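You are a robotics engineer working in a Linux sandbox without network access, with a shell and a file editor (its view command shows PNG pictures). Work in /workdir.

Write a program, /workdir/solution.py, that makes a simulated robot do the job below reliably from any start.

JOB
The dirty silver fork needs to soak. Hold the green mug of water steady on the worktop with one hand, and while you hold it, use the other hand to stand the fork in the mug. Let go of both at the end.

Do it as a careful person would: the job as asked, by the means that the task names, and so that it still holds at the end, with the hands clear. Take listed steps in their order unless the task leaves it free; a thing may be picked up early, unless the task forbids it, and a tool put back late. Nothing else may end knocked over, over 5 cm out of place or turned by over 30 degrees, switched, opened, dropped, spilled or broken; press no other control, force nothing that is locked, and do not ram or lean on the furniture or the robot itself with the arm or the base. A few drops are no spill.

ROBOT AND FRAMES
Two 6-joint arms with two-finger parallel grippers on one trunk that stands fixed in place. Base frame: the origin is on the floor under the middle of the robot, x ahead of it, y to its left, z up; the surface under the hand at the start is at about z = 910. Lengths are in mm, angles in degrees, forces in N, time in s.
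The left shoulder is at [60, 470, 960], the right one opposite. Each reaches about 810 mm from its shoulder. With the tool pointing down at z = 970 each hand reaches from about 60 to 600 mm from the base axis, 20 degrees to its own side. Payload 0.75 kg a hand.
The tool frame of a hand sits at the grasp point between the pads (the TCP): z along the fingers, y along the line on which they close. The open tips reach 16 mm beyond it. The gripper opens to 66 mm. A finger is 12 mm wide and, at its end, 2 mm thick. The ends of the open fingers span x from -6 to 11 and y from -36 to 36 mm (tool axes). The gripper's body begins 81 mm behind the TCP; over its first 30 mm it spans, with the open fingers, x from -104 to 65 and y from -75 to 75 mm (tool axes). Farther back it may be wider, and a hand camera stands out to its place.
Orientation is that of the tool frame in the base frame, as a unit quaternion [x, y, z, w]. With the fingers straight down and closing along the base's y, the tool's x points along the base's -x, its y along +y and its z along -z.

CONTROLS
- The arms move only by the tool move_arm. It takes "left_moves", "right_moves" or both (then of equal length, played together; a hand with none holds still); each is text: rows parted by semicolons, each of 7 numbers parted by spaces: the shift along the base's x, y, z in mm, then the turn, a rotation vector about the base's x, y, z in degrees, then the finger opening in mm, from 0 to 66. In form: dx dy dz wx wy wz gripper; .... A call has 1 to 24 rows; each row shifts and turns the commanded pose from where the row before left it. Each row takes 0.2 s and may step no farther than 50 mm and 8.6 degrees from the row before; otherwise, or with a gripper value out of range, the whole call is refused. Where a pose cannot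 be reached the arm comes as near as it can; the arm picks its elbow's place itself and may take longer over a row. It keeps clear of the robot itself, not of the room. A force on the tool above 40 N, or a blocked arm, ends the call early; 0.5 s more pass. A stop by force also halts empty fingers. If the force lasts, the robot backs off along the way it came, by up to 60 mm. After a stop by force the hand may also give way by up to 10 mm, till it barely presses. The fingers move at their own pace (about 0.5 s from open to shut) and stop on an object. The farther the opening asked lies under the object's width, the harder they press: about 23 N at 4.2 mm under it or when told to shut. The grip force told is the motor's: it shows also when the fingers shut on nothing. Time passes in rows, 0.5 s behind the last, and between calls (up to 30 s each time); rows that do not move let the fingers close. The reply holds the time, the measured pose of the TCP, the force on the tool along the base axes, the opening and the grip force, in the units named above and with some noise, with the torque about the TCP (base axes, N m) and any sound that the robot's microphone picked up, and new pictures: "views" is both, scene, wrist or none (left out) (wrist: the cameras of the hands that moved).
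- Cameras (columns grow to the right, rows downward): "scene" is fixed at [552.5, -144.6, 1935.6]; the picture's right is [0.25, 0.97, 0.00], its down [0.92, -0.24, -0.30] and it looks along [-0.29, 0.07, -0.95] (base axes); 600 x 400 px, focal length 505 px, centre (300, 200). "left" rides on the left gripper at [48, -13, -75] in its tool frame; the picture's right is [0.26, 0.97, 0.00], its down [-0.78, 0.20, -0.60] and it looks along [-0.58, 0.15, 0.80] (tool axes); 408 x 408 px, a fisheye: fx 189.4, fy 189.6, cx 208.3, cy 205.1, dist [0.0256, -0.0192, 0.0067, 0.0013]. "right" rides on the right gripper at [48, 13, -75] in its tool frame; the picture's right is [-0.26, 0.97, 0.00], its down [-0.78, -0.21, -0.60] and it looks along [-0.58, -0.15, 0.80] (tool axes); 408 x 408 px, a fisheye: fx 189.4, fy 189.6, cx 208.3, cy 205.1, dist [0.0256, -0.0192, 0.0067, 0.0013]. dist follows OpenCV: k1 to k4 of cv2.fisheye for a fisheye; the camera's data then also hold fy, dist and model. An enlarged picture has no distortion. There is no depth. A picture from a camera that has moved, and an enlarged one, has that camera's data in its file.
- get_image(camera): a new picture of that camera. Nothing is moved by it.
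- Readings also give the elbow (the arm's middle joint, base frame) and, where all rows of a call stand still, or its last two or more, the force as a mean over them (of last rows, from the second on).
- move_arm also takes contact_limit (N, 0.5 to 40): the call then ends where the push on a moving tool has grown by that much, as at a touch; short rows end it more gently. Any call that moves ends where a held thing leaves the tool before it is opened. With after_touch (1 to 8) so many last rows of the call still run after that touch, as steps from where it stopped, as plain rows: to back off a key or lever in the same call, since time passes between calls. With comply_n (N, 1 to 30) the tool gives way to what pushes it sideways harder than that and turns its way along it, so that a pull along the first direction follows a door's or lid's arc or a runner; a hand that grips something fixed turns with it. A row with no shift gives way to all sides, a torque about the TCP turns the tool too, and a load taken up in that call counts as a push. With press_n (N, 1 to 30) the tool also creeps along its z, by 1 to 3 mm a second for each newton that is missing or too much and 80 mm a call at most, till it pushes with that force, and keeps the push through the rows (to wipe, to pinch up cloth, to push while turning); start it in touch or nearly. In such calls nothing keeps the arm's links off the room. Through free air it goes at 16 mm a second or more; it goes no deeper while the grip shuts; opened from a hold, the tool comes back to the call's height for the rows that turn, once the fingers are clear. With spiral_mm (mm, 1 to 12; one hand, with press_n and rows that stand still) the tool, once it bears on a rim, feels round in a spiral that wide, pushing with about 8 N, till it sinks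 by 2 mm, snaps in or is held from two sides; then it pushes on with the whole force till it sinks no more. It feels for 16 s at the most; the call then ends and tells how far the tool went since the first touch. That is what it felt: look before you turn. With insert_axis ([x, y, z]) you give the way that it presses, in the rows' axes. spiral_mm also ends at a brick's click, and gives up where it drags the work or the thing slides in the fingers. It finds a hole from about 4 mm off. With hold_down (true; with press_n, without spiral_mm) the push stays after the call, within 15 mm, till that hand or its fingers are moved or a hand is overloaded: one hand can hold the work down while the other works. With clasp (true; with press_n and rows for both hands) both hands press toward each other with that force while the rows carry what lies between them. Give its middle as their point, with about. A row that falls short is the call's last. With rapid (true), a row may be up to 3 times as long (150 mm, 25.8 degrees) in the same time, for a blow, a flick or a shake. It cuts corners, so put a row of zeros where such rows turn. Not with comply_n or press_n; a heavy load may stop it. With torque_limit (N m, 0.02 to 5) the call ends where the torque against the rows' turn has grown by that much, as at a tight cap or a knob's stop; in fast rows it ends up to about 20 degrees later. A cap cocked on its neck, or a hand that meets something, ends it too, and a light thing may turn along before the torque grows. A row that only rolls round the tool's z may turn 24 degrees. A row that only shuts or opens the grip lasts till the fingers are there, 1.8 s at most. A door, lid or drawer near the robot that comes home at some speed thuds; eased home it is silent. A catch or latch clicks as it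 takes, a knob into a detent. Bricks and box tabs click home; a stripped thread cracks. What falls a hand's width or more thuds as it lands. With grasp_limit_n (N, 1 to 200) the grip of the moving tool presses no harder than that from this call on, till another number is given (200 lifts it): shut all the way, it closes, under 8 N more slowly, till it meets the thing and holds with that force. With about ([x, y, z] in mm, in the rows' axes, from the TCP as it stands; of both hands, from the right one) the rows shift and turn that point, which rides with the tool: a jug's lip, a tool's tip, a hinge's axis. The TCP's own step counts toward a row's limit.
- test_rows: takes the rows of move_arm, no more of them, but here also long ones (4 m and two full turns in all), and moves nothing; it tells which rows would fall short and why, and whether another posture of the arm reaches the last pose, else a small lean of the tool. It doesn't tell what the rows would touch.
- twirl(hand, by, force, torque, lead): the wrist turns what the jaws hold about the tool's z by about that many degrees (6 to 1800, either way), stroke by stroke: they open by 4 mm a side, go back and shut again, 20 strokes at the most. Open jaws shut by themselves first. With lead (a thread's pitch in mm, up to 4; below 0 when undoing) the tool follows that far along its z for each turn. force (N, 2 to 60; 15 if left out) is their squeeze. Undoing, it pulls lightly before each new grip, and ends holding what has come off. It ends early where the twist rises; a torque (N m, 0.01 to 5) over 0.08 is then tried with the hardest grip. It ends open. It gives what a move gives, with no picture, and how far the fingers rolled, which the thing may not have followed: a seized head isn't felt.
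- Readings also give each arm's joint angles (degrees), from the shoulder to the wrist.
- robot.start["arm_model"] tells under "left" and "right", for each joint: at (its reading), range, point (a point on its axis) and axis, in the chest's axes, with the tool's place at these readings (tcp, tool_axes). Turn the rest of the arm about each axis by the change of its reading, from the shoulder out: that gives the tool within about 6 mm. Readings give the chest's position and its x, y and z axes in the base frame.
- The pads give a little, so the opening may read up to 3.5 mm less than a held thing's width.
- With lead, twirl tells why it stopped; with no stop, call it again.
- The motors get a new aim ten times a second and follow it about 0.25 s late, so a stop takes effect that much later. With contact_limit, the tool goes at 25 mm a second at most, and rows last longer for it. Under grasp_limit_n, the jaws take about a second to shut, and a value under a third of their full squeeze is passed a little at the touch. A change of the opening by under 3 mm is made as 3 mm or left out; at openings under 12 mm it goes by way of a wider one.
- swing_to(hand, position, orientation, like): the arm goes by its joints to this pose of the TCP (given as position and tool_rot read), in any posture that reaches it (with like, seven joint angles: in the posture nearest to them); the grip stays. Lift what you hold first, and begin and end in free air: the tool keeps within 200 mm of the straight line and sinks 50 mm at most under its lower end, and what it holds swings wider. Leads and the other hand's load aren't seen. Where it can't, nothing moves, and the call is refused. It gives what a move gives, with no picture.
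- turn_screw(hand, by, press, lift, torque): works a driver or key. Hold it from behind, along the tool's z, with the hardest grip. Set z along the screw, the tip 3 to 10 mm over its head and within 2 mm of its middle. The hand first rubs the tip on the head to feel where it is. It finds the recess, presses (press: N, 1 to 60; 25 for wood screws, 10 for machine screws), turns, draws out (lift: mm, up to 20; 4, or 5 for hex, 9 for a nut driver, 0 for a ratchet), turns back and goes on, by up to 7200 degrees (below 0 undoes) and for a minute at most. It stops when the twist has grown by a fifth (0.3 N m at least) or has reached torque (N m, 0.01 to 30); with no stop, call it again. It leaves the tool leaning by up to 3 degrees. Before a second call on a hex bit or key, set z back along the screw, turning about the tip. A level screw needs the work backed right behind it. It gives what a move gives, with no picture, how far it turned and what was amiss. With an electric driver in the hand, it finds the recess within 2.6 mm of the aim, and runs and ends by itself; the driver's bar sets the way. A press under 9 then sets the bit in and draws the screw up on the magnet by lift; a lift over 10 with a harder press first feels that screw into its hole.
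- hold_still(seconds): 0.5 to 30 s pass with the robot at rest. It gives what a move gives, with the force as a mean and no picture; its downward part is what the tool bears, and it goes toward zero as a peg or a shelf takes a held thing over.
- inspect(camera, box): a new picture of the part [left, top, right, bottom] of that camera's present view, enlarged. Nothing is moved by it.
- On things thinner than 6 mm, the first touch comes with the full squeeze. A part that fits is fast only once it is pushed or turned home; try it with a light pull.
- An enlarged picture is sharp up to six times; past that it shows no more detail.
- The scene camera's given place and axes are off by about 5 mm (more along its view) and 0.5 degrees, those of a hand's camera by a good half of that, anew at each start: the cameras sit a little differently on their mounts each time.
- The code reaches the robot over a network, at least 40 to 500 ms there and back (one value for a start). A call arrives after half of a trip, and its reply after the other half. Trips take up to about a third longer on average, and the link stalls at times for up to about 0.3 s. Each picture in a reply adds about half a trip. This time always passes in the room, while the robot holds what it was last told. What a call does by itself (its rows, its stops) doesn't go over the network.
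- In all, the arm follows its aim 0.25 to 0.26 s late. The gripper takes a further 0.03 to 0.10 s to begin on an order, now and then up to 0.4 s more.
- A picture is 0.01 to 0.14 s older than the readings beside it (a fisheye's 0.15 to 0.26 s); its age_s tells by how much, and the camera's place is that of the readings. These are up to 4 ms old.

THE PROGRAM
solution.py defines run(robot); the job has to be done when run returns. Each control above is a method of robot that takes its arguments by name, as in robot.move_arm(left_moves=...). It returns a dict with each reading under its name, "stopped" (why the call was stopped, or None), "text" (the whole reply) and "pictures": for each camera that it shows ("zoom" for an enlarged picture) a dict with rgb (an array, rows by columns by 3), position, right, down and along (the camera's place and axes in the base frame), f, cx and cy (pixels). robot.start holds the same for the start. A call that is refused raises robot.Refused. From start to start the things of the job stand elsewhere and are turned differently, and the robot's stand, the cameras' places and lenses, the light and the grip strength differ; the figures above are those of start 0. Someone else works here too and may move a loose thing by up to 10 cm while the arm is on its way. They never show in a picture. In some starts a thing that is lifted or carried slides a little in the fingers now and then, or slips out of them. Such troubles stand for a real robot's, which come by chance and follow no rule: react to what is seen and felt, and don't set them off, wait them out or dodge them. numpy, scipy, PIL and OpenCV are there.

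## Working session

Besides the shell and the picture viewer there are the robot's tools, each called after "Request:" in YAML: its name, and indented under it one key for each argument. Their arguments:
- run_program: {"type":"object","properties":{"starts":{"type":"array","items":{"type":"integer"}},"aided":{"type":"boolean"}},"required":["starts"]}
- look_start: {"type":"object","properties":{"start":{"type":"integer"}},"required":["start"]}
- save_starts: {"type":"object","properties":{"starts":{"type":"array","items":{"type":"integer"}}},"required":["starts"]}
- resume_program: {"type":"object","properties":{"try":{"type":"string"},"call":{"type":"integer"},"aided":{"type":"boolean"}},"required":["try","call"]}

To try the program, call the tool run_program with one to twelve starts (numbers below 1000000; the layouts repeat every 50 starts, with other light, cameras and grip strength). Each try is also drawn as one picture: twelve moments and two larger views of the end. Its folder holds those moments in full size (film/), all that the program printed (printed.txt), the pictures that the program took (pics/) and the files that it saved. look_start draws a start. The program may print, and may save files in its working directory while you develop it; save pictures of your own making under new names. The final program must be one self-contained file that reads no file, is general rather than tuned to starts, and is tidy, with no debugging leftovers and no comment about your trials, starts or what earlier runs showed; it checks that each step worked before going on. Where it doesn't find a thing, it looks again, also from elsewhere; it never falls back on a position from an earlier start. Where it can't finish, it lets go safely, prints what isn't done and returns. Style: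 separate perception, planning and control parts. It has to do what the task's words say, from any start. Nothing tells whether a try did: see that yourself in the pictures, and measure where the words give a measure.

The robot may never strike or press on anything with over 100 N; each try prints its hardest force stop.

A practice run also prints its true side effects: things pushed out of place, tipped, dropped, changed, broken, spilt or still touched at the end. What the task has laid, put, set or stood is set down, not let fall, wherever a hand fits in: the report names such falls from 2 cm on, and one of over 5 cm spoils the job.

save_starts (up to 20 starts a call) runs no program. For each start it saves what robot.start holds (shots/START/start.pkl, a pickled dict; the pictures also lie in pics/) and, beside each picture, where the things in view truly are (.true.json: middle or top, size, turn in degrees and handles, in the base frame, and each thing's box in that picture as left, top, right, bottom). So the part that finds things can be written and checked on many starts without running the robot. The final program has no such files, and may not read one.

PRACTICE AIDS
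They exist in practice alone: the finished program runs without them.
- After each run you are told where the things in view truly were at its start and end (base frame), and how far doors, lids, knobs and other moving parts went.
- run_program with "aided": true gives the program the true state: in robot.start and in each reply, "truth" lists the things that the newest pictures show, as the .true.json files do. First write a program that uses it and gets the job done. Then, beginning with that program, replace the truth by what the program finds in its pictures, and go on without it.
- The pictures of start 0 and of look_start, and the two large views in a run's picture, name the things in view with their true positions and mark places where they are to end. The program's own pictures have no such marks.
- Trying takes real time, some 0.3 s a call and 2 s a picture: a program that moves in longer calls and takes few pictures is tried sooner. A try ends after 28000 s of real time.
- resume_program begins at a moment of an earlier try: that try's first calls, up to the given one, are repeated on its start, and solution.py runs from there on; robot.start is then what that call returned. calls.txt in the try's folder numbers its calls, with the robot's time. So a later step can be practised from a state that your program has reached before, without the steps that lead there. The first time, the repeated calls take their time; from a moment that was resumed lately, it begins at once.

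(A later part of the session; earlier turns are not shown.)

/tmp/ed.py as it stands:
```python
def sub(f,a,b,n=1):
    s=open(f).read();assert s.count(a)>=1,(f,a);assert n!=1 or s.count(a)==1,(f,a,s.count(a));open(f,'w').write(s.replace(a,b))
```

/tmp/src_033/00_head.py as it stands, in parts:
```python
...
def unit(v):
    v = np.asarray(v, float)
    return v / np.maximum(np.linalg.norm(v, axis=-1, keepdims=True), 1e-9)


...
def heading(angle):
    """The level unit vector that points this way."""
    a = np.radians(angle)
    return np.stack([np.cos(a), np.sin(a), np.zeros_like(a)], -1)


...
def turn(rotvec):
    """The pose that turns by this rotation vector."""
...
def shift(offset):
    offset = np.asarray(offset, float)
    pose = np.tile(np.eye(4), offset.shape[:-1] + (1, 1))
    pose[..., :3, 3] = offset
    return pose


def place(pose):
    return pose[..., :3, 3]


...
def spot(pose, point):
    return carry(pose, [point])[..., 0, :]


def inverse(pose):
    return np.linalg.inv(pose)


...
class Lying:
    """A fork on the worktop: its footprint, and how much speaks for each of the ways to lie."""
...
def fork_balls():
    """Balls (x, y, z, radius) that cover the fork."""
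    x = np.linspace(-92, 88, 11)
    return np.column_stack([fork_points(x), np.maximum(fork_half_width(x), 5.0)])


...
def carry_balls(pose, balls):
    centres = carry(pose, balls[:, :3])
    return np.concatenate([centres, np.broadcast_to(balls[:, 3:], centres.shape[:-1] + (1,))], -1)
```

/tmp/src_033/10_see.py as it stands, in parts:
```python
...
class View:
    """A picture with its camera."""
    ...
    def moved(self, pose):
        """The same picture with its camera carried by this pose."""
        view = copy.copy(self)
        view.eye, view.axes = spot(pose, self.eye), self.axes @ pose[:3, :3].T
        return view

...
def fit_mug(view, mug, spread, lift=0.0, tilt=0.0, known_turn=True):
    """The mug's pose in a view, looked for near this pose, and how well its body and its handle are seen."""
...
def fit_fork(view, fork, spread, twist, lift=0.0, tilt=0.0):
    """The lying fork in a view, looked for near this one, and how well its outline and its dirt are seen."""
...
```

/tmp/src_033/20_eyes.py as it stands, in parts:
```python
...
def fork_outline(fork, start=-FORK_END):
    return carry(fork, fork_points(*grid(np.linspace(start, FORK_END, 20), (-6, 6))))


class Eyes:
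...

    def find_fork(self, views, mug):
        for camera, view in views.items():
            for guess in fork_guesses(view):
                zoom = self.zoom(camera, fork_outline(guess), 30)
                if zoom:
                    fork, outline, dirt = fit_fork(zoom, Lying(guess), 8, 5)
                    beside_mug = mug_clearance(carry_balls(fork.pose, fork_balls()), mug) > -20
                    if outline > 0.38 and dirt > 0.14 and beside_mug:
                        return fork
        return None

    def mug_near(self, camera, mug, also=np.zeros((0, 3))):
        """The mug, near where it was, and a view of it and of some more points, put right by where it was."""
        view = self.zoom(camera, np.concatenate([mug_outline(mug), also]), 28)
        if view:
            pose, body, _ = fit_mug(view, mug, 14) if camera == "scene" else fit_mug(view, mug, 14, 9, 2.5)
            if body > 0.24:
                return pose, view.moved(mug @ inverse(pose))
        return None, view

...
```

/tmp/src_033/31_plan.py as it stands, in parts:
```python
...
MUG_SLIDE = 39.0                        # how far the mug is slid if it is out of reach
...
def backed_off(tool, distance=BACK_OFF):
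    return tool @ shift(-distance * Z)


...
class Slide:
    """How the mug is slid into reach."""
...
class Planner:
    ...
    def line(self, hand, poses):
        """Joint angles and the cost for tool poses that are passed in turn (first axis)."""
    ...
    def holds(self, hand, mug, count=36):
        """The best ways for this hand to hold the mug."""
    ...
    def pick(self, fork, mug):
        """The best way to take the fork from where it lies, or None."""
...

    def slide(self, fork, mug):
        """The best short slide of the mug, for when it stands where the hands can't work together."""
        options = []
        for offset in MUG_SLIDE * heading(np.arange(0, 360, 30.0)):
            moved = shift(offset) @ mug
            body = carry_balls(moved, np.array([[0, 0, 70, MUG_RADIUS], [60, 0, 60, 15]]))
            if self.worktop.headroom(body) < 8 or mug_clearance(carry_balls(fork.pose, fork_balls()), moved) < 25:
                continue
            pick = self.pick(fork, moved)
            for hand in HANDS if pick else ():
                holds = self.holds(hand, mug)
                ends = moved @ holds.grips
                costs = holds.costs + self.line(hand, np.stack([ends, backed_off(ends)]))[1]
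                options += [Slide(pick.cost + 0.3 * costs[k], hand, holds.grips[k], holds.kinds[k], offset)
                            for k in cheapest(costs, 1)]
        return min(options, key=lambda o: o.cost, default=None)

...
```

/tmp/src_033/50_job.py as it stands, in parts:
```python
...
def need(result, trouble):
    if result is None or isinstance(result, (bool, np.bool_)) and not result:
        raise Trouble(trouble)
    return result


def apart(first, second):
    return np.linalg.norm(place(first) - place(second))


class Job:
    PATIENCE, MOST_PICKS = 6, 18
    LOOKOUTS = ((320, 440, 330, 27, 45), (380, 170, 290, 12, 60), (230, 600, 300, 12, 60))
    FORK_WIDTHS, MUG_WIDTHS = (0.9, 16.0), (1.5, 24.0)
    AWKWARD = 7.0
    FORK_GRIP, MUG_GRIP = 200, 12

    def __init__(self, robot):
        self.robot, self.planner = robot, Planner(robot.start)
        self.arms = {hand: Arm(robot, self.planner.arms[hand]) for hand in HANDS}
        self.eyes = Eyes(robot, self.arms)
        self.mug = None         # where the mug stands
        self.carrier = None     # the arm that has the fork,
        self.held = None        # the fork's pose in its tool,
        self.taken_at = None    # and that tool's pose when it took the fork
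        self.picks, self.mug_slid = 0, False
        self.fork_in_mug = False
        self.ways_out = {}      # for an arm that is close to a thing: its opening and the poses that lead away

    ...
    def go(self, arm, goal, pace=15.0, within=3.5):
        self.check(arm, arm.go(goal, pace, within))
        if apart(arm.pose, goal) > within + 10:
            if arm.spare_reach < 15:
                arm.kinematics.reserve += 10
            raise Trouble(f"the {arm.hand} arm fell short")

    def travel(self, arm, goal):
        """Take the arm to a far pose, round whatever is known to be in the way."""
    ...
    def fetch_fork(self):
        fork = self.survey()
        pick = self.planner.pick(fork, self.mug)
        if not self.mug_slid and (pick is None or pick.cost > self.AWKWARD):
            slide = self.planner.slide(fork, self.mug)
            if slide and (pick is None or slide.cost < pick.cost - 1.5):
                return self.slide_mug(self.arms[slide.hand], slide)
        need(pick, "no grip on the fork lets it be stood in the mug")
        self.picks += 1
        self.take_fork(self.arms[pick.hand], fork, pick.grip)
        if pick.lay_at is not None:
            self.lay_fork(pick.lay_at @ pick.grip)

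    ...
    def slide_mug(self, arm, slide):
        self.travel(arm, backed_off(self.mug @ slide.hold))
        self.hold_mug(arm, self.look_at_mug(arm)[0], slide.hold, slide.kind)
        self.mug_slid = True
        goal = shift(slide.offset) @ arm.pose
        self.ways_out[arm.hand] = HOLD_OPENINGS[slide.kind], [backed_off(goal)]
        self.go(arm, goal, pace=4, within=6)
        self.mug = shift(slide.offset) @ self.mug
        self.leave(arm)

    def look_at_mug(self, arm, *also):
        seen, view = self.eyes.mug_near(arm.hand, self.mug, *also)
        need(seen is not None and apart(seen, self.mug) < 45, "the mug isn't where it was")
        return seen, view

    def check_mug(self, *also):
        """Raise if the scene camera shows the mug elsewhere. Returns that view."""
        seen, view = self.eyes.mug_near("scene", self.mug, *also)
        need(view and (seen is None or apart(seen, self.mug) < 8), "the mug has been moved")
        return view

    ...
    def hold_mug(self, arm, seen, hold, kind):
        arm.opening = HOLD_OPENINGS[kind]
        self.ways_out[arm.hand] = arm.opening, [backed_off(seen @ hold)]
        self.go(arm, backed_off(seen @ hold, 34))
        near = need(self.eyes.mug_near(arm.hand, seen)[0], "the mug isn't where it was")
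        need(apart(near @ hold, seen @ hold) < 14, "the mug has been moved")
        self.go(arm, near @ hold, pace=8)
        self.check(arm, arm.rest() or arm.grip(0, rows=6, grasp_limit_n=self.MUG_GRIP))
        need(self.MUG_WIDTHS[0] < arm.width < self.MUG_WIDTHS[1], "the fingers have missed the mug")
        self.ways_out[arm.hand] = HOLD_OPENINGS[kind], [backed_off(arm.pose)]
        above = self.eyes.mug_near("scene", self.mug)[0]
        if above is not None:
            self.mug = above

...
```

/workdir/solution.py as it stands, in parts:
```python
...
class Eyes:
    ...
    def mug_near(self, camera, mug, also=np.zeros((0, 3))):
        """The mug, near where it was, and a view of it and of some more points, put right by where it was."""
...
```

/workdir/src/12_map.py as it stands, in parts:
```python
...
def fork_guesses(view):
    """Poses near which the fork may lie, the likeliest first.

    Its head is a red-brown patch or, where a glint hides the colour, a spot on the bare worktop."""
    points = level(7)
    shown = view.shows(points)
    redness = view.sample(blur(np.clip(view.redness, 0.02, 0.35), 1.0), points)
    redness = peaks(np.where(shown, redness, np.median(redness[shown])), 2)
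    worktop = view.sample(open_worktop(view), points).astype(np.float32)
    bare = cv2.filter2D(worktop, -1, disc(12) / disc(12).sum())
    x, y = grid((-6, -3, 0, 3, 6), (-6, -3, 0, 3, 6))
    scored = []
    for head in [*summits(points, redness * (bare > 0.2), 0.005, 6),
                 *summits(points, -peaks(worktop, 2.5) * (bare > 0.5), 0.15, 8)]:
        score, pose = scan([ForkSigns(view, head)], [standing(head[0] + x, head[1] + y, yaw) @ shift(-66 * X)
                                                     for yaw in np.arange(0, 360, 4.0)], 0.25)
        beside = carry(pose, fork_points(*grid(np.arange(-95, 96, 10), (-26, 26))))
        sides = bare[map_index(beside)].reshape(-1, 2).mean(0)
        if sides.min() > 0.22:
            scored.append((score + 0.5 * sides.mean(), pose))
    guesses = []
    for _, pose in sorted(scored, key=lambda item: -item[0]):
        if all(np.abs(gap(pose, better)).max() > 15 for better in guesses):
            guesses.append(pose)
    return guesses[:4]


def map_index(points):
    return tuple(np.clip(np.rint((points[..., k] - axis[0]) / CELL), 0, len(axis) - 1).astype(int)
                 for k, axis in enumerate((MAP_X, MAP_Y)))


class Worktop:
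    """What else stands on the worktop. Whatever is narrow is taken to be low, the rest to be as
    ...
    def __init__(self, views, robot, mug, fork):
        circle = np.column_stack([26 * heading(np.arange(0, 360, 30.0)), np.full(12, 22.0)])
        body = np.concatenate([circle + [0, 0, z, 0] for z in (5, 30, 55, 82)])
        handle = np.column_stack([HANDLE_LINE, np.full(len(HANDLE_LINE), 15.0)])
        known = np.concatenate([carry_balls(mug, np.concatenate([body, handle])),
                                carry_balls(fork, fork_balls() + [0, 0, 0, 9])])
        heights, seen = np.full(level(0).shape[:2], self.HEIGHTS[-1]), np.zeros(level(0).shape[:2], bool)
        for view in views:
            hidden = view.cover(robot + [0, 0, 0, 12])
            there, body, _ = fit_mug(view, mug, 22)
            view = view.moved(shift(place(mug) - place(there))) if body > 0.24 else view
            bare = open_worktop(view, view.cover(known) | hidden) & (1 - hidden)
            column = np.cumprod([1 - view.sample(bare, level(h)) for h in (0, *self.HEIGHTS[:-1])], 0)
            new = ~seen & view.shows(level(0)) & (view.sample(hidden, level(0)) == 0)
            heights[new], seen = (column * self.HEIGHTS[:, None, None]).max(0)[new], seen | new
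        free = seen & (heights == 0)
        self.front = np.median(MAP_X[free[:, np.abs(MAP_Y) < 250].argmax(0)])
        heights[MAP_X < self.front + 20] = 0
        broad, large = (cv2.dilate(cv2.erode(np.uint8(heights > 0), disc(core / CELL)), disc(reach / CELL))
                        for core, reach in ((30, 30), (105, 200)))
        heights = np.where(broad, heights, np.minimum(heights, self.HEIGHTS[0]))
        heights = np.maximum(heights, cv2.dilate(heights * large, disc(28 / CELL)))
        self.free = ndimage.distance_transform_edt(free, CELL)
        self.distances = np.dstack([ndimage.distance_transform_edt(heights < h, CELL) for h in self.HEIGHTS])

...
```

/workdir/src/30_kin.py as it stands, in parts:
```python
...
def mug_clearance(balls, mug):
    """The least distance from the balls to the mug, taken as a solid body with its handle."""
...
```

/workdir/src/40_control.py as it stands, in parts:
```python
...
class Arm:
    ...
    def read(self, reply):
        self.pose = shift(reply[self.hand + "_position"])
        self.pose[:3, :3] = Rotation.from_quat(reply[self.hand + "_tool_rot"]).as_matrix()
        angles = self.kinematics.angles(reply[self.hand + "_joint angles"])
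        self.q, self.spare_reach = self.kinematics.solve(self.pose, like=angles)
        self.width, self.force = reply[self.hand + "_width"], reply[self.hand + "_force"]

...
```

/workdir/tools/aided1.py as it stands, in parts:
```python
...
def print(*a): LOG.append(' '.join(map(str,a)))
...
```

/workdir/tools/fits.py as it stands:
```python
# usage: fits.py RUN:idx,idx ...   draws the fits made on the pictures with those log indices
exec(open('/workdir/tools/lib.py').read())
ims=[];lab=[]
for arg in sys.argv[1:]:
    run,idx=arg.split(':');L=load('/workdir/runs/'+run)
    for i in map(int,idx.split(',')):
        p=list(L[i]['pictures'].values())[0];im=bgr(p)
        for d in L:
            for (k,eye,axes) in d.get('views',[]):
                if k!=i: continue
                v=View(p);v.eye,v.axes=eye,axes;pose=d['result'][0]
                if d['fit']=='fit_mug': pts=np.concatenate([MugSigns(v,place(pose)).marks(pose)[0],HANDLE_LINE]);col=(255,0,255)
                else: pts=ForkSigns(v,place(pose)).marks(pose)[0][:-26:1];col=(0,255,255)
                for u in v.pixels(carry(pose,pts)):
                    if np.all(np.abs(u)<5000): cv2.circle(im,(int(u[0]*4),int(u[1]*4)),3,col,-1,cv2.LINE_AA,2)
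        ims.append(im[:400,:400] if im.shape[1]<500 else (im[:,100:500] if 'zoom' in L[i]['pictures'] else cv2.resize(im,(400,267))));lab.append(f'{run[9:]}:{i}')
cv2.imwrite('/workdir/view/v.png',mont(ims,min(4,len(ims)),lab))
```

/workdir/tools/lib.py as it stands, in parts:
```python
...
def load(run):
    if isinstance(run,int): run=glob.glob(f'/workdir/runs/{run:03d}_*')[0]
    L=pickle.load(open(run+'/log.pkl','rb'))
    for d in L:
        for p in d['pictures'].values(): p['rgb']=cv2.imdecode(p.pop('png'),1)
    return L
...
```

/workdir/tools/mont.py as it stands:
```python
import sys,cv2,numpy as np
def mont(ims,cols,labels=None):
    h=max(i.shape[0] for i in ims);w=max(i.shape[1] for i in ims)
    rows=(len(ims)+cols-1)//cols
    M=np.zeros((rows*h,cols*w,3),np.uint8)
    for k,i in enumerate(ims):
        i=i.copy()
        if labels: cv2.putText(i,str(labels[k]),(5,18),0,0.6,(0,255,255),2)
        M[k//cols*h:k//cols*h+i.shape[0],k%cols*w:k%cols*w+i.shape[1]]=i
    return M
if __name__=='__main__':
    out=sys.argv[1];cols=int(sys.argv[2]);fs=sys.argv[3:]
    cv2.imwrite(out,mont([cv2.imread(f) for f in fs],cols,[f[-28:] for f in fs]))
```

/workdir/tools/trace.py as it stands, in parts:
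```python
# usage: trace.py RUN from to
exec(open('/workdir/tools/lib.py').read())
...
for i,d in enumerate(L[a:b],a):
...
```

```bash
cd /workdir && python3 - <<'E'
exec(open('/tmp/ed.py').read())
sub('src/12_map.py','''def map_index(points):''','''def line_up(view, mug):
    """The turn of a camera about its own place that brings the mug that it shows to where it is known to stand."""
    there, body, _ = fit_mug(view, mug, 34)
    seen, known = unit(spot(np.stack([there, mug]), 50 * Z) - view.eye)
    return shift(view.eye) @ turn(np.degrees(np.cross(seen, known)) * (body > 0.24)) @ shift(-view.eye)


def map_index(points):''')
sub('src/12_map.py','''            there, body, _ = fit_mug(view, mug, 22)
            view = view.moved(shift(place(mug) - place(there))) if body > 0.24 else view
''','''            view = view.moved(line_up(view, mug))
''')
sub('src/12_map.py','return guesses[:4]','return guesses[:5]')
s=open('src/20_eyes.py').read()
a=s.index('    def find_fork');b=s.index('    def mug_near')
s=s[:a]+'''    def find_fork(self, views, mug):
        """The likeliest fork in the first of the views that shows one, as a spoon has much the same outline."""
        for camera, view in views.items():
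            correction, best, most = line_up(view, mug), None, 0.0
            for guess in fork_guesses(view.moved(correction)):
                zoom = most < 0.85 and self.zoom(camera, fork_outline(inverse(correction) @ guess), 35)
                if zoom:
                    fork, outline, dirt = fit_fork(zoom.moved(correction), Lying(guess), 11, 6)
                    beside_mug = mug_clearance(carry_balls(fork.pose, fork_balls()), mug) > -20
                    if outline > 0.38 and dirt > 0.14 and beside_mug and outline + dirt > most:
                        best, most = fork, outline + dirt
            if best:
                return best
        return None

'''+s[b:]
open('src/20_eyes.py','w').write(s)
E
cat > /tmp/tw.py <<'E'
exec(open('/workdir/tools/lib.py').read())
W=pickle.load(open('/tmp/wrists.pkl','rb'))
out=[]
for name,i,c,p,mug,fork in W[int(sys.argv[1])::2]:
    v=View(p)
    a,b=fit_mug(v,mug,22),fit_mug(v,mug,34)
    if np.linalg.norm(place(a[0])-place(b[0]))>4 or b[1]<0.26: print(name,c,round(a[1],2),(place(mug)-place(a[0]))[:2].round(),round(b[1],2),(place(mug)-place(b[0]))[:2].round())
E
(python3 /tmp/tw.py 0 > /tmp/tg0.txt &  python3 /tmp/tw.py 1 > /tmp/tg1.txt; wait); cat /tmp/tg0.txt /tmp/tg1.txt | cut -c10-; cat /tmp/mkcases.py
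```

```text
62 left 0.13 [14. 24.] 0.13 [14. 24.]
72 left 0.15 [ 1. 25.] 0.25 [-3. 98.]
72 left 0.15 [ 1. 24.] 0.27 [-3. 99.]
84 left 0.23 [-22.  25.] 0.23 [-22.  25.]
134 left 0.22 [-12.  25.] 0.22 [-12.  25.]
138 left 0.13 [ -0. -14.] 0.13 [ -0. -14.]
175 left 0.24 [-4. 19.] 0.24 [-4. 19.]
175 left 0.24 [-5. 19.] 0.24 [-5. 19.]
175 left 0.24 [-4. 19.] 0.24 [-4. 19.]
175 left 0.24 [-5. 19.] 0.24 [-5. 19.]
186 left 0.24 [ 16. -26.] 0.24 [ 16. -26.]
62 right 0.06 [3. 1.] 0.06 [3. 1.]
79 right 0.15 [41. 60.] 0.22 [60. 99.]
84 right 0.19 [19. 63.] 0.19 [19. 63.]
86 right 0.2 [-16. -49.] 0.32 [ -34. -125.]
134 right 0.16 [29. 65.] 0.16 [30. 67.]
179 right 0.16 [42. 63.] 0.23 [ 62. 102.]
182 right 0.21 [ 25. -50.] 0.29 [ 15. -94.]
186 right 0.19 [  3. -51.] 0.31 [ -14. -133.]
exec(open('/workdir/tools/lib.py').read())
import os,re
C={}
for run in sorted(glob.glob('/workdir/runs/0*')):
    if not os.path.exists(run+'/log.pkl') or int(run.split('/')[-1][:3])<23: continue
    s=int(re.findall(r'start(\d+)',run)[0])
    C[s%50]=run
out={}
for s,run in sorted(C.items()):
    L=load(run)
    if 'arm_model' not in L[0]: print('skip',run);continue
    i=[k for k,d in enumerate(L) if 'survey' in d][0]
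    g=[d for d in L[:i] if d['call']=='get_image'][-3:]
    views=[View(list(d['pictures'].values())[0]) for d in g]
    pl=Planner(L[0]);mug,fork=L[i]['survey']
    robot=np.concatenate([pl.arms[h].balls(pl.arms[h].solve(g[-1]['poses'][h])[0],66) for h in HANDS])
    w=Worktop(views,robot,mug,fork)
    out[s]=dict(start={**{k:L[0][k] for k in('arm_model','chest position')},'pictures':{'scene':{'position':views[0].eye}}},w=w.__dict__,mug=mug,fork=fork)
pickle.dump(out,open('/tmp/cases.pkl','wb'));print(sorted(out))
```

```bash
cd /workdir && sed -i 's/a,b=fit_mug(v,mug,22),fit_mug(v,mug,34)/a,b=fit_mug(v,mug,34),fit_mug(v,mug,50)/' /tmp/tw.py && (python3 /tmp/tw.py 0 > /tmp/tg0.txt &  python3 /tmp/tw.py 1 > /tmp/tg1.txt; wait); cat /tmp/tg0.txt /tmp/tg1.txt | cut -c10-
```

```text
62 left 0.13 [14. 24.] 0.13 [14. 24.]
72 left 0.25 [-3. 98.] 0.26 [-4. 99.]
84 left 0.23 [-22.  25.] 0.23 [-22.  25.]
134 left 0.22 [-12.  25.] 0.22 [-12.  25.]
138 left 0.13 [ -0. -14.] 0.13 [ -0. -14.]
175 left 0.24 [-4. 19.] 0.24 [-4. 19.]
175 left 0.24 [-5. 19.] 0.24 [-5. 19.]
175 left 0.24 [-4. 19.] 0.24 [-4. 19.]
175 left 0.24 [-5. 19.] 0.24 [-5. 19.]
186 left 0.24 [ 16. -26.] 0.24 [ 16. -26.]
62 right 0.06 [3. 1.] 0.06 [3. 1.]
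79 right 0.22 [60. 99.] 0.22 [ 60. 100.]
84 right 0.19 [19. 63.] 0.19 [19. 63.]
134 right 0.16 [30. 67.] 0.16 [30. 67.]
179 right 0.23 [ 62. 102.] 0.23 [ 62. 103.]
```

```bash
cd /workdir && python3 - <<'E'
exec(open('/tmp/ed.py').read())
sub('src/12_map.py','fit_mug(view, mug, 34)','fit_mug(view, mug, 40)')
sub('src/12_map.py','(body > 0.24)) @ shift(-view.eye)','(body > 0.18)) @ shift(-view.eye)')
sub('src/31_plan.py','''    def slide(self, fork, mug):
        """The best short slide of the mug, for when it stands where the hands can't work together."""
        options = []
        for offset in MUG_SLIDE * heading(np.arange(0, 360, 30.0)):
            moved = shift(offset) @ mug
''','''    def slide(self, fork, mug, home):
        """The best short slide of the mug, for when it stands where the hands can't work together.

        It ends near home, where the mug stood at first. A finger through the handle pulls best."""
        options = []
        for offset in place(home) + MUG_SLIDE * heading(np.arange(0, 360, 30.0)) - place(mug):
            moved = shift(offset) @ mug
''')
sub('src/31_plan.py','''                costs = holds.costs + self.line(hand, np.stack([ends, backed_off(ends)]))[1]
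''','''                costs = holds.costs + self.line(hand, np.stack([ends, backed_off(ends)]))[1] - 2 * (holds.kinds == 1)
''')
sub('src/31_plan.py','options += [Slide(pick.cost + 0.3 * costs[k],','options += [Slide(pick.cost + 0.3 * (costs[k] + 1),')
sub('src/50_job.py','''        self.picks, self.mug_slid = 0, False
''','''        self.slid_from = []     # where the mug stood before each slide
        self.picks = 0
''')
sub('src/50_job.py','''        if not self.mug_slid and (pick is None or pick.cost > self.AWKWARD):
            slide = self.planner.slide(fork, self.mug)
''','''        if len(self.slid_from) < self.MOST_SLIDES and (pick is None or pick.cost > self.AWKWARD):
            slide = self.planner.slide(fork, self.mug, [*self.slid_from, self.mug][0])
''')
sub('src/50_job.py','PATIENCE, MOST_PICKS = 6, 18','PATIENCE, MOST_PICKS, MOST_SLIDES = 6, 18, 4')
sub('src/50_job.py','''        self.travel(arm, backed_off(self.mug @ slide.hold))
        self.hold_mug(arm, self.look_at_mug(arm)[0], slide.hold, slide.kind)
        self.mug_slid = True
''','''        self.slid_from.append(self.mug)
        self.travel(arm, backed_off(self.mug @ slide.hold))
        self.hold_mug(arm, self.look_at_mug(arm)[0], slide.hold, slide.kind)
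''')
E
cat tools/plans.py; cp /tmp/cases.pkl /tmp/cases_old.pkl; python3 /tmp/mkcases.py
```

```text
exec(open('/workdir/tools/lib.py').read())
C=pickle.load(open('/tmp/cases.pkl','rb'))
sel=[int(a) for a in sys.argv[1:]] or sorted(C)
for s in sel:
    c=C[s];pl=Planner(c['start']);pl.worktop=Worktop.__new__(Worktop);pl.worktop.__dict__=c['w'];mug=c['mug']
    fork=Lying(standing(*place(c['fork'])[:2],yaw_of(c['fork'])))
    p=pl.pick(fork,mug)
    if p is None: print(s,None);continue
    if p.lay_at is not None: p2=pl.pick(Lying(p.lay_at),mug)
    else: p2=p
    f=pl.finish(p2.hand,inverse(p2.grip),mug,pl.holds(other(p2.hand),mug))
    z=f.hold[:3,2]
    print(s,'%.1f'%p.cost,p2.hand[0],'L' if p.lay_at is not None else ' ','%.1f'%f.cost,'HTW'[f.kind],'slope %d swing %d'%(-np.degrees(np.arcsin(z[2])),wrap(bearing(z)-180)),'sight %d'%np.degrees(np.arccos(-f.final[:3,0]@unit(pl.scene_camera-spot(mug,200*Z)))))
[0, 1, 2, 3, 4, 5, 6, 7, 8, 9, 10, 11, 12, 13, 14, 15, 16, 17, 18, 19, 20, 21, 22, 23, 24, 25, 26, 27, 28, 29, 30, 31, 32, 33, 34, 35, 36, 37, 38, 39]
```

```bash
cd /workdir && (python3 tools/plans.py > /tmp/pn.txt & sed 's#/tmp/cases.pkl#/tmp/cases_old.pkl#' tools/plans.py > /tmp/plans_old.py; python3 /tmp/plans_old.py > /tmp/po.txt; wait); paste /tmp/po.txt /tmp/pn.txt | cut -c1-120
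python3 - <<'E'
exec(open('/workdir/tools/lib.py').read())
N=pickle.load(open('/tmp/cases.pkl','rb'));O=pickle.load(open('/tmp/cases_old.pkl','rb'))
ims=[];lab=[]
for s in (2,10,19,22,25,29,34,36):
    for C in (O,N):
        h=((C[s]['w']['distances']==0)*Worktop.HEIGHTS).max(-1)
        ims.append(cv2.cvtColor((255-h*1.9).astype(np.uint8),cv2.COLOR_GRAY2BGR));lab.append(str(s))
cv2.imwrite('/workdir/view/v.png',mont(ims,4,lab))
E
```

```text
0 2.5 l   2.4 T slope 26 swing -78 sight 38	0 2.3 l   2.3 T slope 26 swing -78 sight 38
1 2.4 r L 0.1 H slope 45 swing 0 sight 19	1 2.4 r L 0.1 H slope 45 swing 0 sight 19
2 10.4 r L 7.7 W slope 53 swing -165 sight 25	2 10.6 r L 7.9 W slope 53 swing -165 sight 16
3 0.2 r   0.2 H slope 55 swing 0 sight 26	3 0.2 r   0.2 H slope 55 swing 0 sight 26
4 0.1 r   0.1 H slope 43 swing 16 sight 18	4 0.1 r   0.1 H slope 43 swing 16 sight 18
5 1.0 l   0.4 H slope 40 swing -32 sight 21	5 1.0 l   0.4 H slope 40 swing -32 sight 21
6 0.3 r   0.3 H slope 35 swing 0 sight 16	6 0.3 r   0.3 H slope 35 swing 0 sight 16
7 4.8 r   4.8 H slope 73 swing 44 sight 22	7 5.1 r L 3.2 W slope 54 swing 30 sight 27
8 1.7 r   0.6 H slope 34 swing -14 sight 24	8 1.7 r   0.6 H slope 34 swing -14 sight 24
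9 1.2 r   0.9 H slope 22 swing -26 sight 28	9 1.2 r   0.9 H slope 22 swing -26 sight 28
10 5.3 l L 0.2 H slope 34 swing -14 sight 30	10 5.3 l L 0.2 H slope 34 swing -14 sight 30
11 0.1 r   0.1 H slope 55 swing 0 sight 24	11 0.1 r   0.1 H slope 55 swing 0 sight 24
12 2.9 r L 1.1 H slope 56 swing 46 sight 18	12 2.9 r L 1.1 H slope 56 swing 46 sight 18
13 2.0 r   2.0 H slope 48 swing 37 sight 26	13 2.0 r   2.0 H slope 48 swing 37 sight 26
14 1.8 l L 0.0 H slope 45 swing 0 sight 34	14 1.8 l L 0.0 H slope 45 swing 0 sight 34
15 5.1 r L 2.3 H slope 35 swing 0 sight 32	15 5.1 r L 2.3 H slope 45 swing 0 sight 32
16 1.4 r   1.4 H slope 48 swing 61 sight 18	16 1.4 r   1.4 H slope 48 swing 61 sight 18
17 2.9 l L 0.7 H slope 24 swing -13 sight 17	17 2.9 l L 0.7 H slope 24 swing -13 sight 21
18 3.3 l L 0.1 H slope 35 swing 0 sight 26	18 3.3 l L 0.1 H slope 35 swing 0 sight 26
19 3.1 r L 0.6 H slope 40 swing 32 sight 18	19 3.1 r L 0.6 H slope 40 swing 32 sight 18
20 0.1 r   0.1 H slope 45 swing 0 sight 20	20 0.1 r   0.1 H slope 45 swing 0 sight 20
21 1.4 r   1.4 H slope 48 swing 61 sight 22	21 1.4 r   1.4 H slope 48 swing 61 sight 22
22 2.8 r L 0.8 H slope 41 swing 51 sight 18	22 2.9 r L 0.8 H slope 41 swing 51 sight 18
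23 0.2 r   0.2 H slope 53 swing 20 sight 19	23 0.2 r   0.2 H slope 53 swing 20 sight 19
24 2.2 l L 0.4 H slope 40 swing 32 sight 30	24 2.2 l L 0.4 H slope 40 swing 32 sight 37
25 4.1 r L 2.1 H slope 59 swing 99 sight 32	25 4.5 r L 2.5 H slope 59 swing 99 sight 19
26 1.2 r   1.2 H slope 48 swing 61 sight 26	26 1.2 r   1.2 H slope 48 swing 61 sight 26
27 1.9 r   1.2 H slope 40 swing -32 sight 27	27 1.9 r   1.2 H slope 40 swing -32 sight 27
28 2.7 l L 0.5 H slope 40 swing -32 sight 16	28 2.7 l L 0.5 H slope 40 swing -32 sight 16
29 4.9 l L 0.1 H slope 45 swing 0 sight 27	29 4.5 l L 0.1 H slope 35 swing 0 sight 34
30 3.8 r L 1.8 H slope 65 swing 66 sight 28	30 3.8 r L 1.8 H slope 65 swing 66 sight 28
31 0.6 r   0.6 H slope 62 swing 26 sight 18	31 0.6 r   0.6 H slope 62 swing 26 sight 18
32 2.8 l   2.8 T slope 26 swing -92 sight 30	32 2.7 l   2.7 T slope 26 swing -92 sight 26
33 0.2 r   0.1 H slope 45 swing 0 sight 17	33 0.2 r   0.1 H slope 45 swing 0 sight 17
34 2.9 r L 0.1 H slope 35 swing 0 sight 20	34 2.0 r L 0.1 H slope 45 swing 0 sight 37
35 2.4 r   1.7 H slope 34 swing -14 sight 22	35 2.2 r   1.7 H slope 34 swing -14 sight 27
36 2.7 r   1.8 H slope 62 swing 26 sight 42	36 1.9 r   1.7 H slope 62 swing 26 sight 32
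37 3.5 r L 0.5 H slope 45 swing 0 sight 23	37 3.5 r L 0.5 H slope 45 swing 0 sight 23
38 0.4 r   0.4 H slope 45 swing 0 sight 17	38 0.5 r   0.4 H slope 45 swing 0 sight 15
39 0.1 r   0.1 H slope 45 swing 0 sight 22	39 0.1 r   0.1 H slope 45 swing 0 sight 18
```

View /workdir/view/v.png

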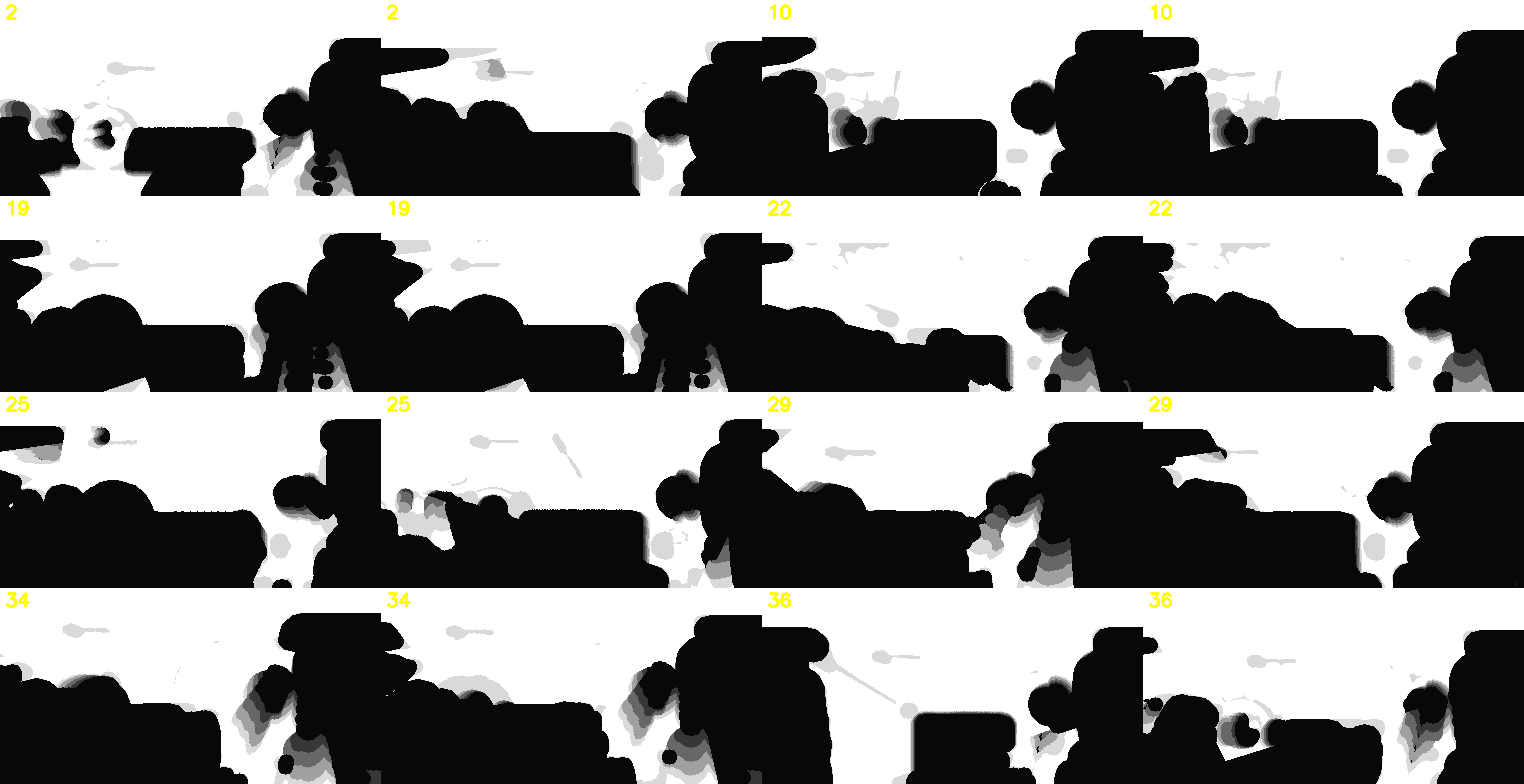

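```bash
cd /workdir; cut -c1-170 runs/033_start150/log.txt | sed -n 8,70p
```

```text
draw_out [ 17. -14.   0.]
    fork [16] [6, -4, 3, 0, -1, -1] 0.67 0.39 0.0  
    fork [20] [1, 3, 0, 0, 0, 0] 0.69 0.48 0.0  
    touch True moved [ 0. -0. -8. -0. -0. -0.] above limit 23 w 33.8
    held_fork [28] [2, 0, 0, 0, 2, 1] 0.73 0.53  
take_fork w 8.7 | F 464 -66 967 y-38 t1 z956 M 396 232 y-43
    mug [31] [-13, 34, 0, 0, 0, -44] 0.31 1.24  
find_mug_again (390 229 910 y-44) | F 464 -66 968 y-38 t1 z956 M 396 232 y-43
finish 2.3 T facing 150
    held_fork [35] [1, 0, -2, -1, -1, 0] 0.72 0.61  
    mug [39] [0, 0, 0, 0, 0, 0] 0.45 1.25  
    mug [43] [30, -19, 1, -3, -1, 0] 0.42 1.49  
    mug [46] [19, -9, -14, -1, -2, 11] 0.42 1.49  
    mug [48] [0, 0, 0, 0, 0, 0] 0.57 1.13  
    raised_fork [39, 43, 46] [-8, -2, 1, 1, 0, 2] [0.67, 0.59, 0.28] [0.22, 0.04, 0.08] tips [ 379.  231. 1040.] | F 410 221 1135 y153 t79 z1038 M 396 232 y-43
approach_mug err [-8. -2.  1.]
    mug [53] [-14, 10, 3, 1, 1, -6] 0.35 0.36  
!! hold_mug the mug has been moved | F 410 221 1136 y153 t79 z1038 M 396 232 y-43
    mug [60] [23, 29, 0, 0, 0, -44] 0.46 1.23  
find_mug_again (390 229 910 y-44) | F 410 221 1136 y153 t79 z1039 M 396 232 y-43
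finish 2.3 T facing 150
    held_fork [62] [0, 0, 0, 0, 0, 0] 0.74 0.6  
    mug [66] [0, 0, 0, 0, 0, 0] 0.46 1.25  
    mug [70] [30, -20, 1, -3, -1, 0] 0.41 1.46  
    mug [73] [19, -9, -14, -1, -2, 9] 0.43 1.45  
    mug [75] [0, 0, 0, 0, 0, 0] 0.57 1.11  
    raised_fork [66, 70, 73] [-8, -1, 0, 1, -1, 2] [0.66, 0.61, 0.27] [0.2, 0.04, 0.14] tips [ 377.  232. 1040.] | F 406 221 1138 y151 t79 z1040 M 396 232 y-43
approach_mug err [-8. -1. -0.]
    mug [81] [-13, 9, 3, 1, 1, -5] 0.36 0.29  
!! hold_mug the mug has been moved | F 406 221 1138 y151 t79 z1040 M 396 232 y-43
    mug [88] [23, 29, 0, 0, 0, -44] 0.47 1.21  
find_mug_again (390 229 910 y-44) | F 406 221 1139 y151 t79 z1041 M 396 232 y-43
finish 3.0 T facing 105
    held_fork [92] [0, 0, 3, 1, 2, 0] 0.76 0.63  
    mug [96] [0, 0, 0, 0, 0, 0] 0.48 1.21  
    mug [100] [22, -19, -12, -3, 0, 0] 0.41 1.28  
    mug [103] [19, -10, -14, -2, -1, 7] 0.42 1.36  
    mug [105] [0, 0, 0, 0, 0, 0] 0.54 1.12  
    raised_fork [96, 100, 103] [-15, 1, -9, 1, 3, -3] [0.73, 0.38, 0.38] [0.26, 0.06, 0.02] tips [ 373.  235. 1032.] | F 375 258 1134 y-82 t109 z1038 M 396 232 y-43
approach_mug err [-15.   1.  -9.]
    mug [109] [-11, 9, 1, 1, 1, -3] 0.36 0.52  
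    mug [116] [-1, 1, 0, 0, 0, 1] 0.53 0.58  
hold_mug w 11.2 | F 375 258 1135 y-82 t109 z1039 M 396 233 y-42
    touch False moved [  1.  -0. -46.  -0.  -1.  -0.] above limit -9 w 8.7
    touch True moved [  0.  -1. -26.  -1.  -0.   0.] above limit 23 w 8.7
lower_fork 
    mug [135] [22, 30, 0, 0, 0, -42] 0.48 1.24  
find_mug_again (389 230 910 y-41) | F 392 261 997 y-80 t132 z917 M 395 233 y-40
    mug [137] [0, 0, 0, 0, 0, -1] 0.52 1.2  
check_end | F 392 261 997 y-80 t132 z917 M 395 233 y-40
calls 139 real 370 clock 192.6
```

```bash
cd /workdir && python3 tools/fits.py 033_start150:46,53,73,81,103,109; python3 tools/trace.py 033_start150 44 56 | cut -c1-190
```

```text
45 approach r 19 cmd [ 127.  -28. -103.  -10.   11.   22.] g 66.0 pos [410. 127. 988.] q [ 60.  37.  71. -14.   9.  15.] F [-0.  2.  6.] w 66.0  
51 hold_mug r 20 cmd [ 47.  26. -17.  -1.  -2.  12.] g 30.0 pos [454. 150. 965.] q [ 54.  49.  51.  40.  21. -47.] F [-16. -17.   2.] w 30.1  
52 hold_mug r 3 cmd [ 2.  0.  4.  0. -0. -0.] g 30.0 pos [457. 152. 969.] q [ 54.  50.  50.  39.  22. -45.] F [ -9. -12.   3.] w 30.1  
55  r 3 cmd [0. 0. 0. 0. 0. 0.] g 30.0 pos [457. 152. 969.] q [ 54.  50.  50.  39.  22. -45.] F [-13. -14.   2.] w 30.1  
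```

View /workdir/view/v.png

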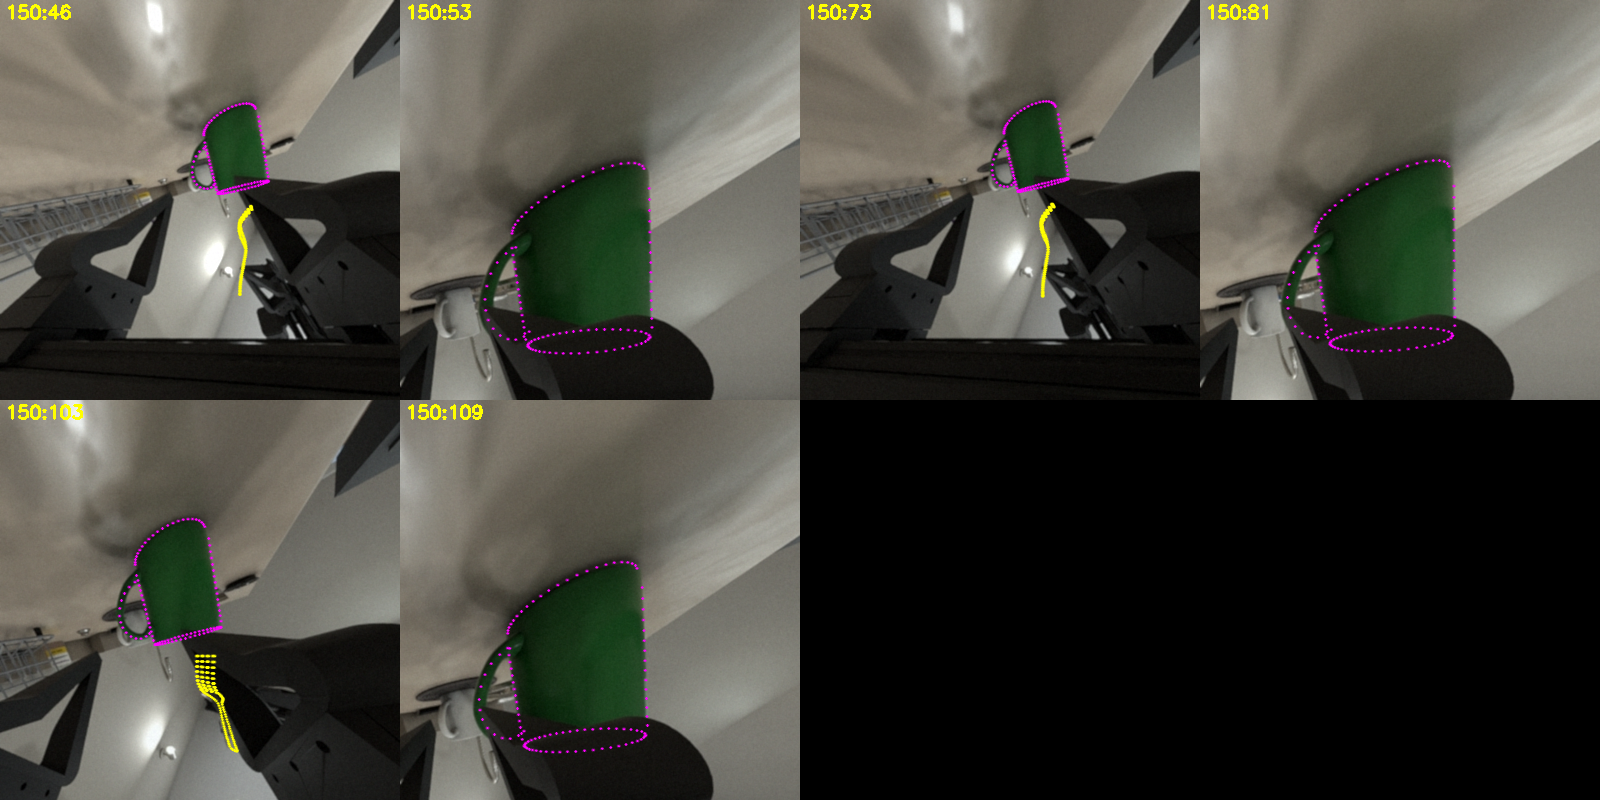

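```bash
cd /workdir && python3 - <<'E'
exec(open('/tmp/ed.py').read())
sub('src/50_job.py','''        self.go(arm, backed_off(seen @ hold, 34))
        near = need(self.eyes.mug_near(arm.hand, seen)[0], "the mug isn't where it was")
        need(apart(near @ hold, seen @ hold) < 14, "the mug has been moved")
        self.go(arm, near @ hold, pace=8)
''','''        for _ in range(3):
            aim = seen @ hold
            self.go(arm, backed_off(aim, 34))
            seen = need(self.eyes.mug_near(arm.hand, seen)[0], "the mug isn't where it was")
            if apart(seen @ hold, aim) < 10:
                break
            self.check_mug()
        need(apart(seen @ hold, aim) < 14, "the hand doesn't come to rest before the mug")
        self.go(arm, seen @ hold, pace=8)
''')
E
awk 'length>120{print FILENAME": "FNR}' src/*.py; tools/build.sh tools/dev.py tools/devrun.py; python3 -c "import ast;ast.parse(open('solution.py').read())"; cat tools/sum.py | head -40
```

```text
# sum.py RUNPREFIX : one line a try, plus troubles
import glob,re,sys,numpy as np
for f in sorted(glob.glob(f'/workdir/runs/{sys.argv[1]}*/log.txt'),key=lambda f:int(re.findall(r'start(\d+)',f)[0])):
    L=open(f).read().split('\n');g=lambda p:[l for l in L if l.lstrip().startswith(p)]
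    print(f.split('/')[3],'picks',[' '.join(l.split()[1:3])+('L' if 'lay(' in l else '') for l in g('pick')],[l.split()[2] for l in g('finish') if len(l.split())>2],'hover',[len(re.findall(r'\[[^\]]*\]',l)[0].split(',')) for l in g('raised_fork')],[l[17:] for l in g('approach_mug')],'stand',[re.findall(r'\[[^\]]*\]',l)[2:4] for l in g('standing_fork')][-1:],g('calls')[0])
    for l in g('!!')+g('Trace')+g('slide_mug')+g('draw_out'):
        if 'left the tool' not in l: print('     ',l[:150])
```

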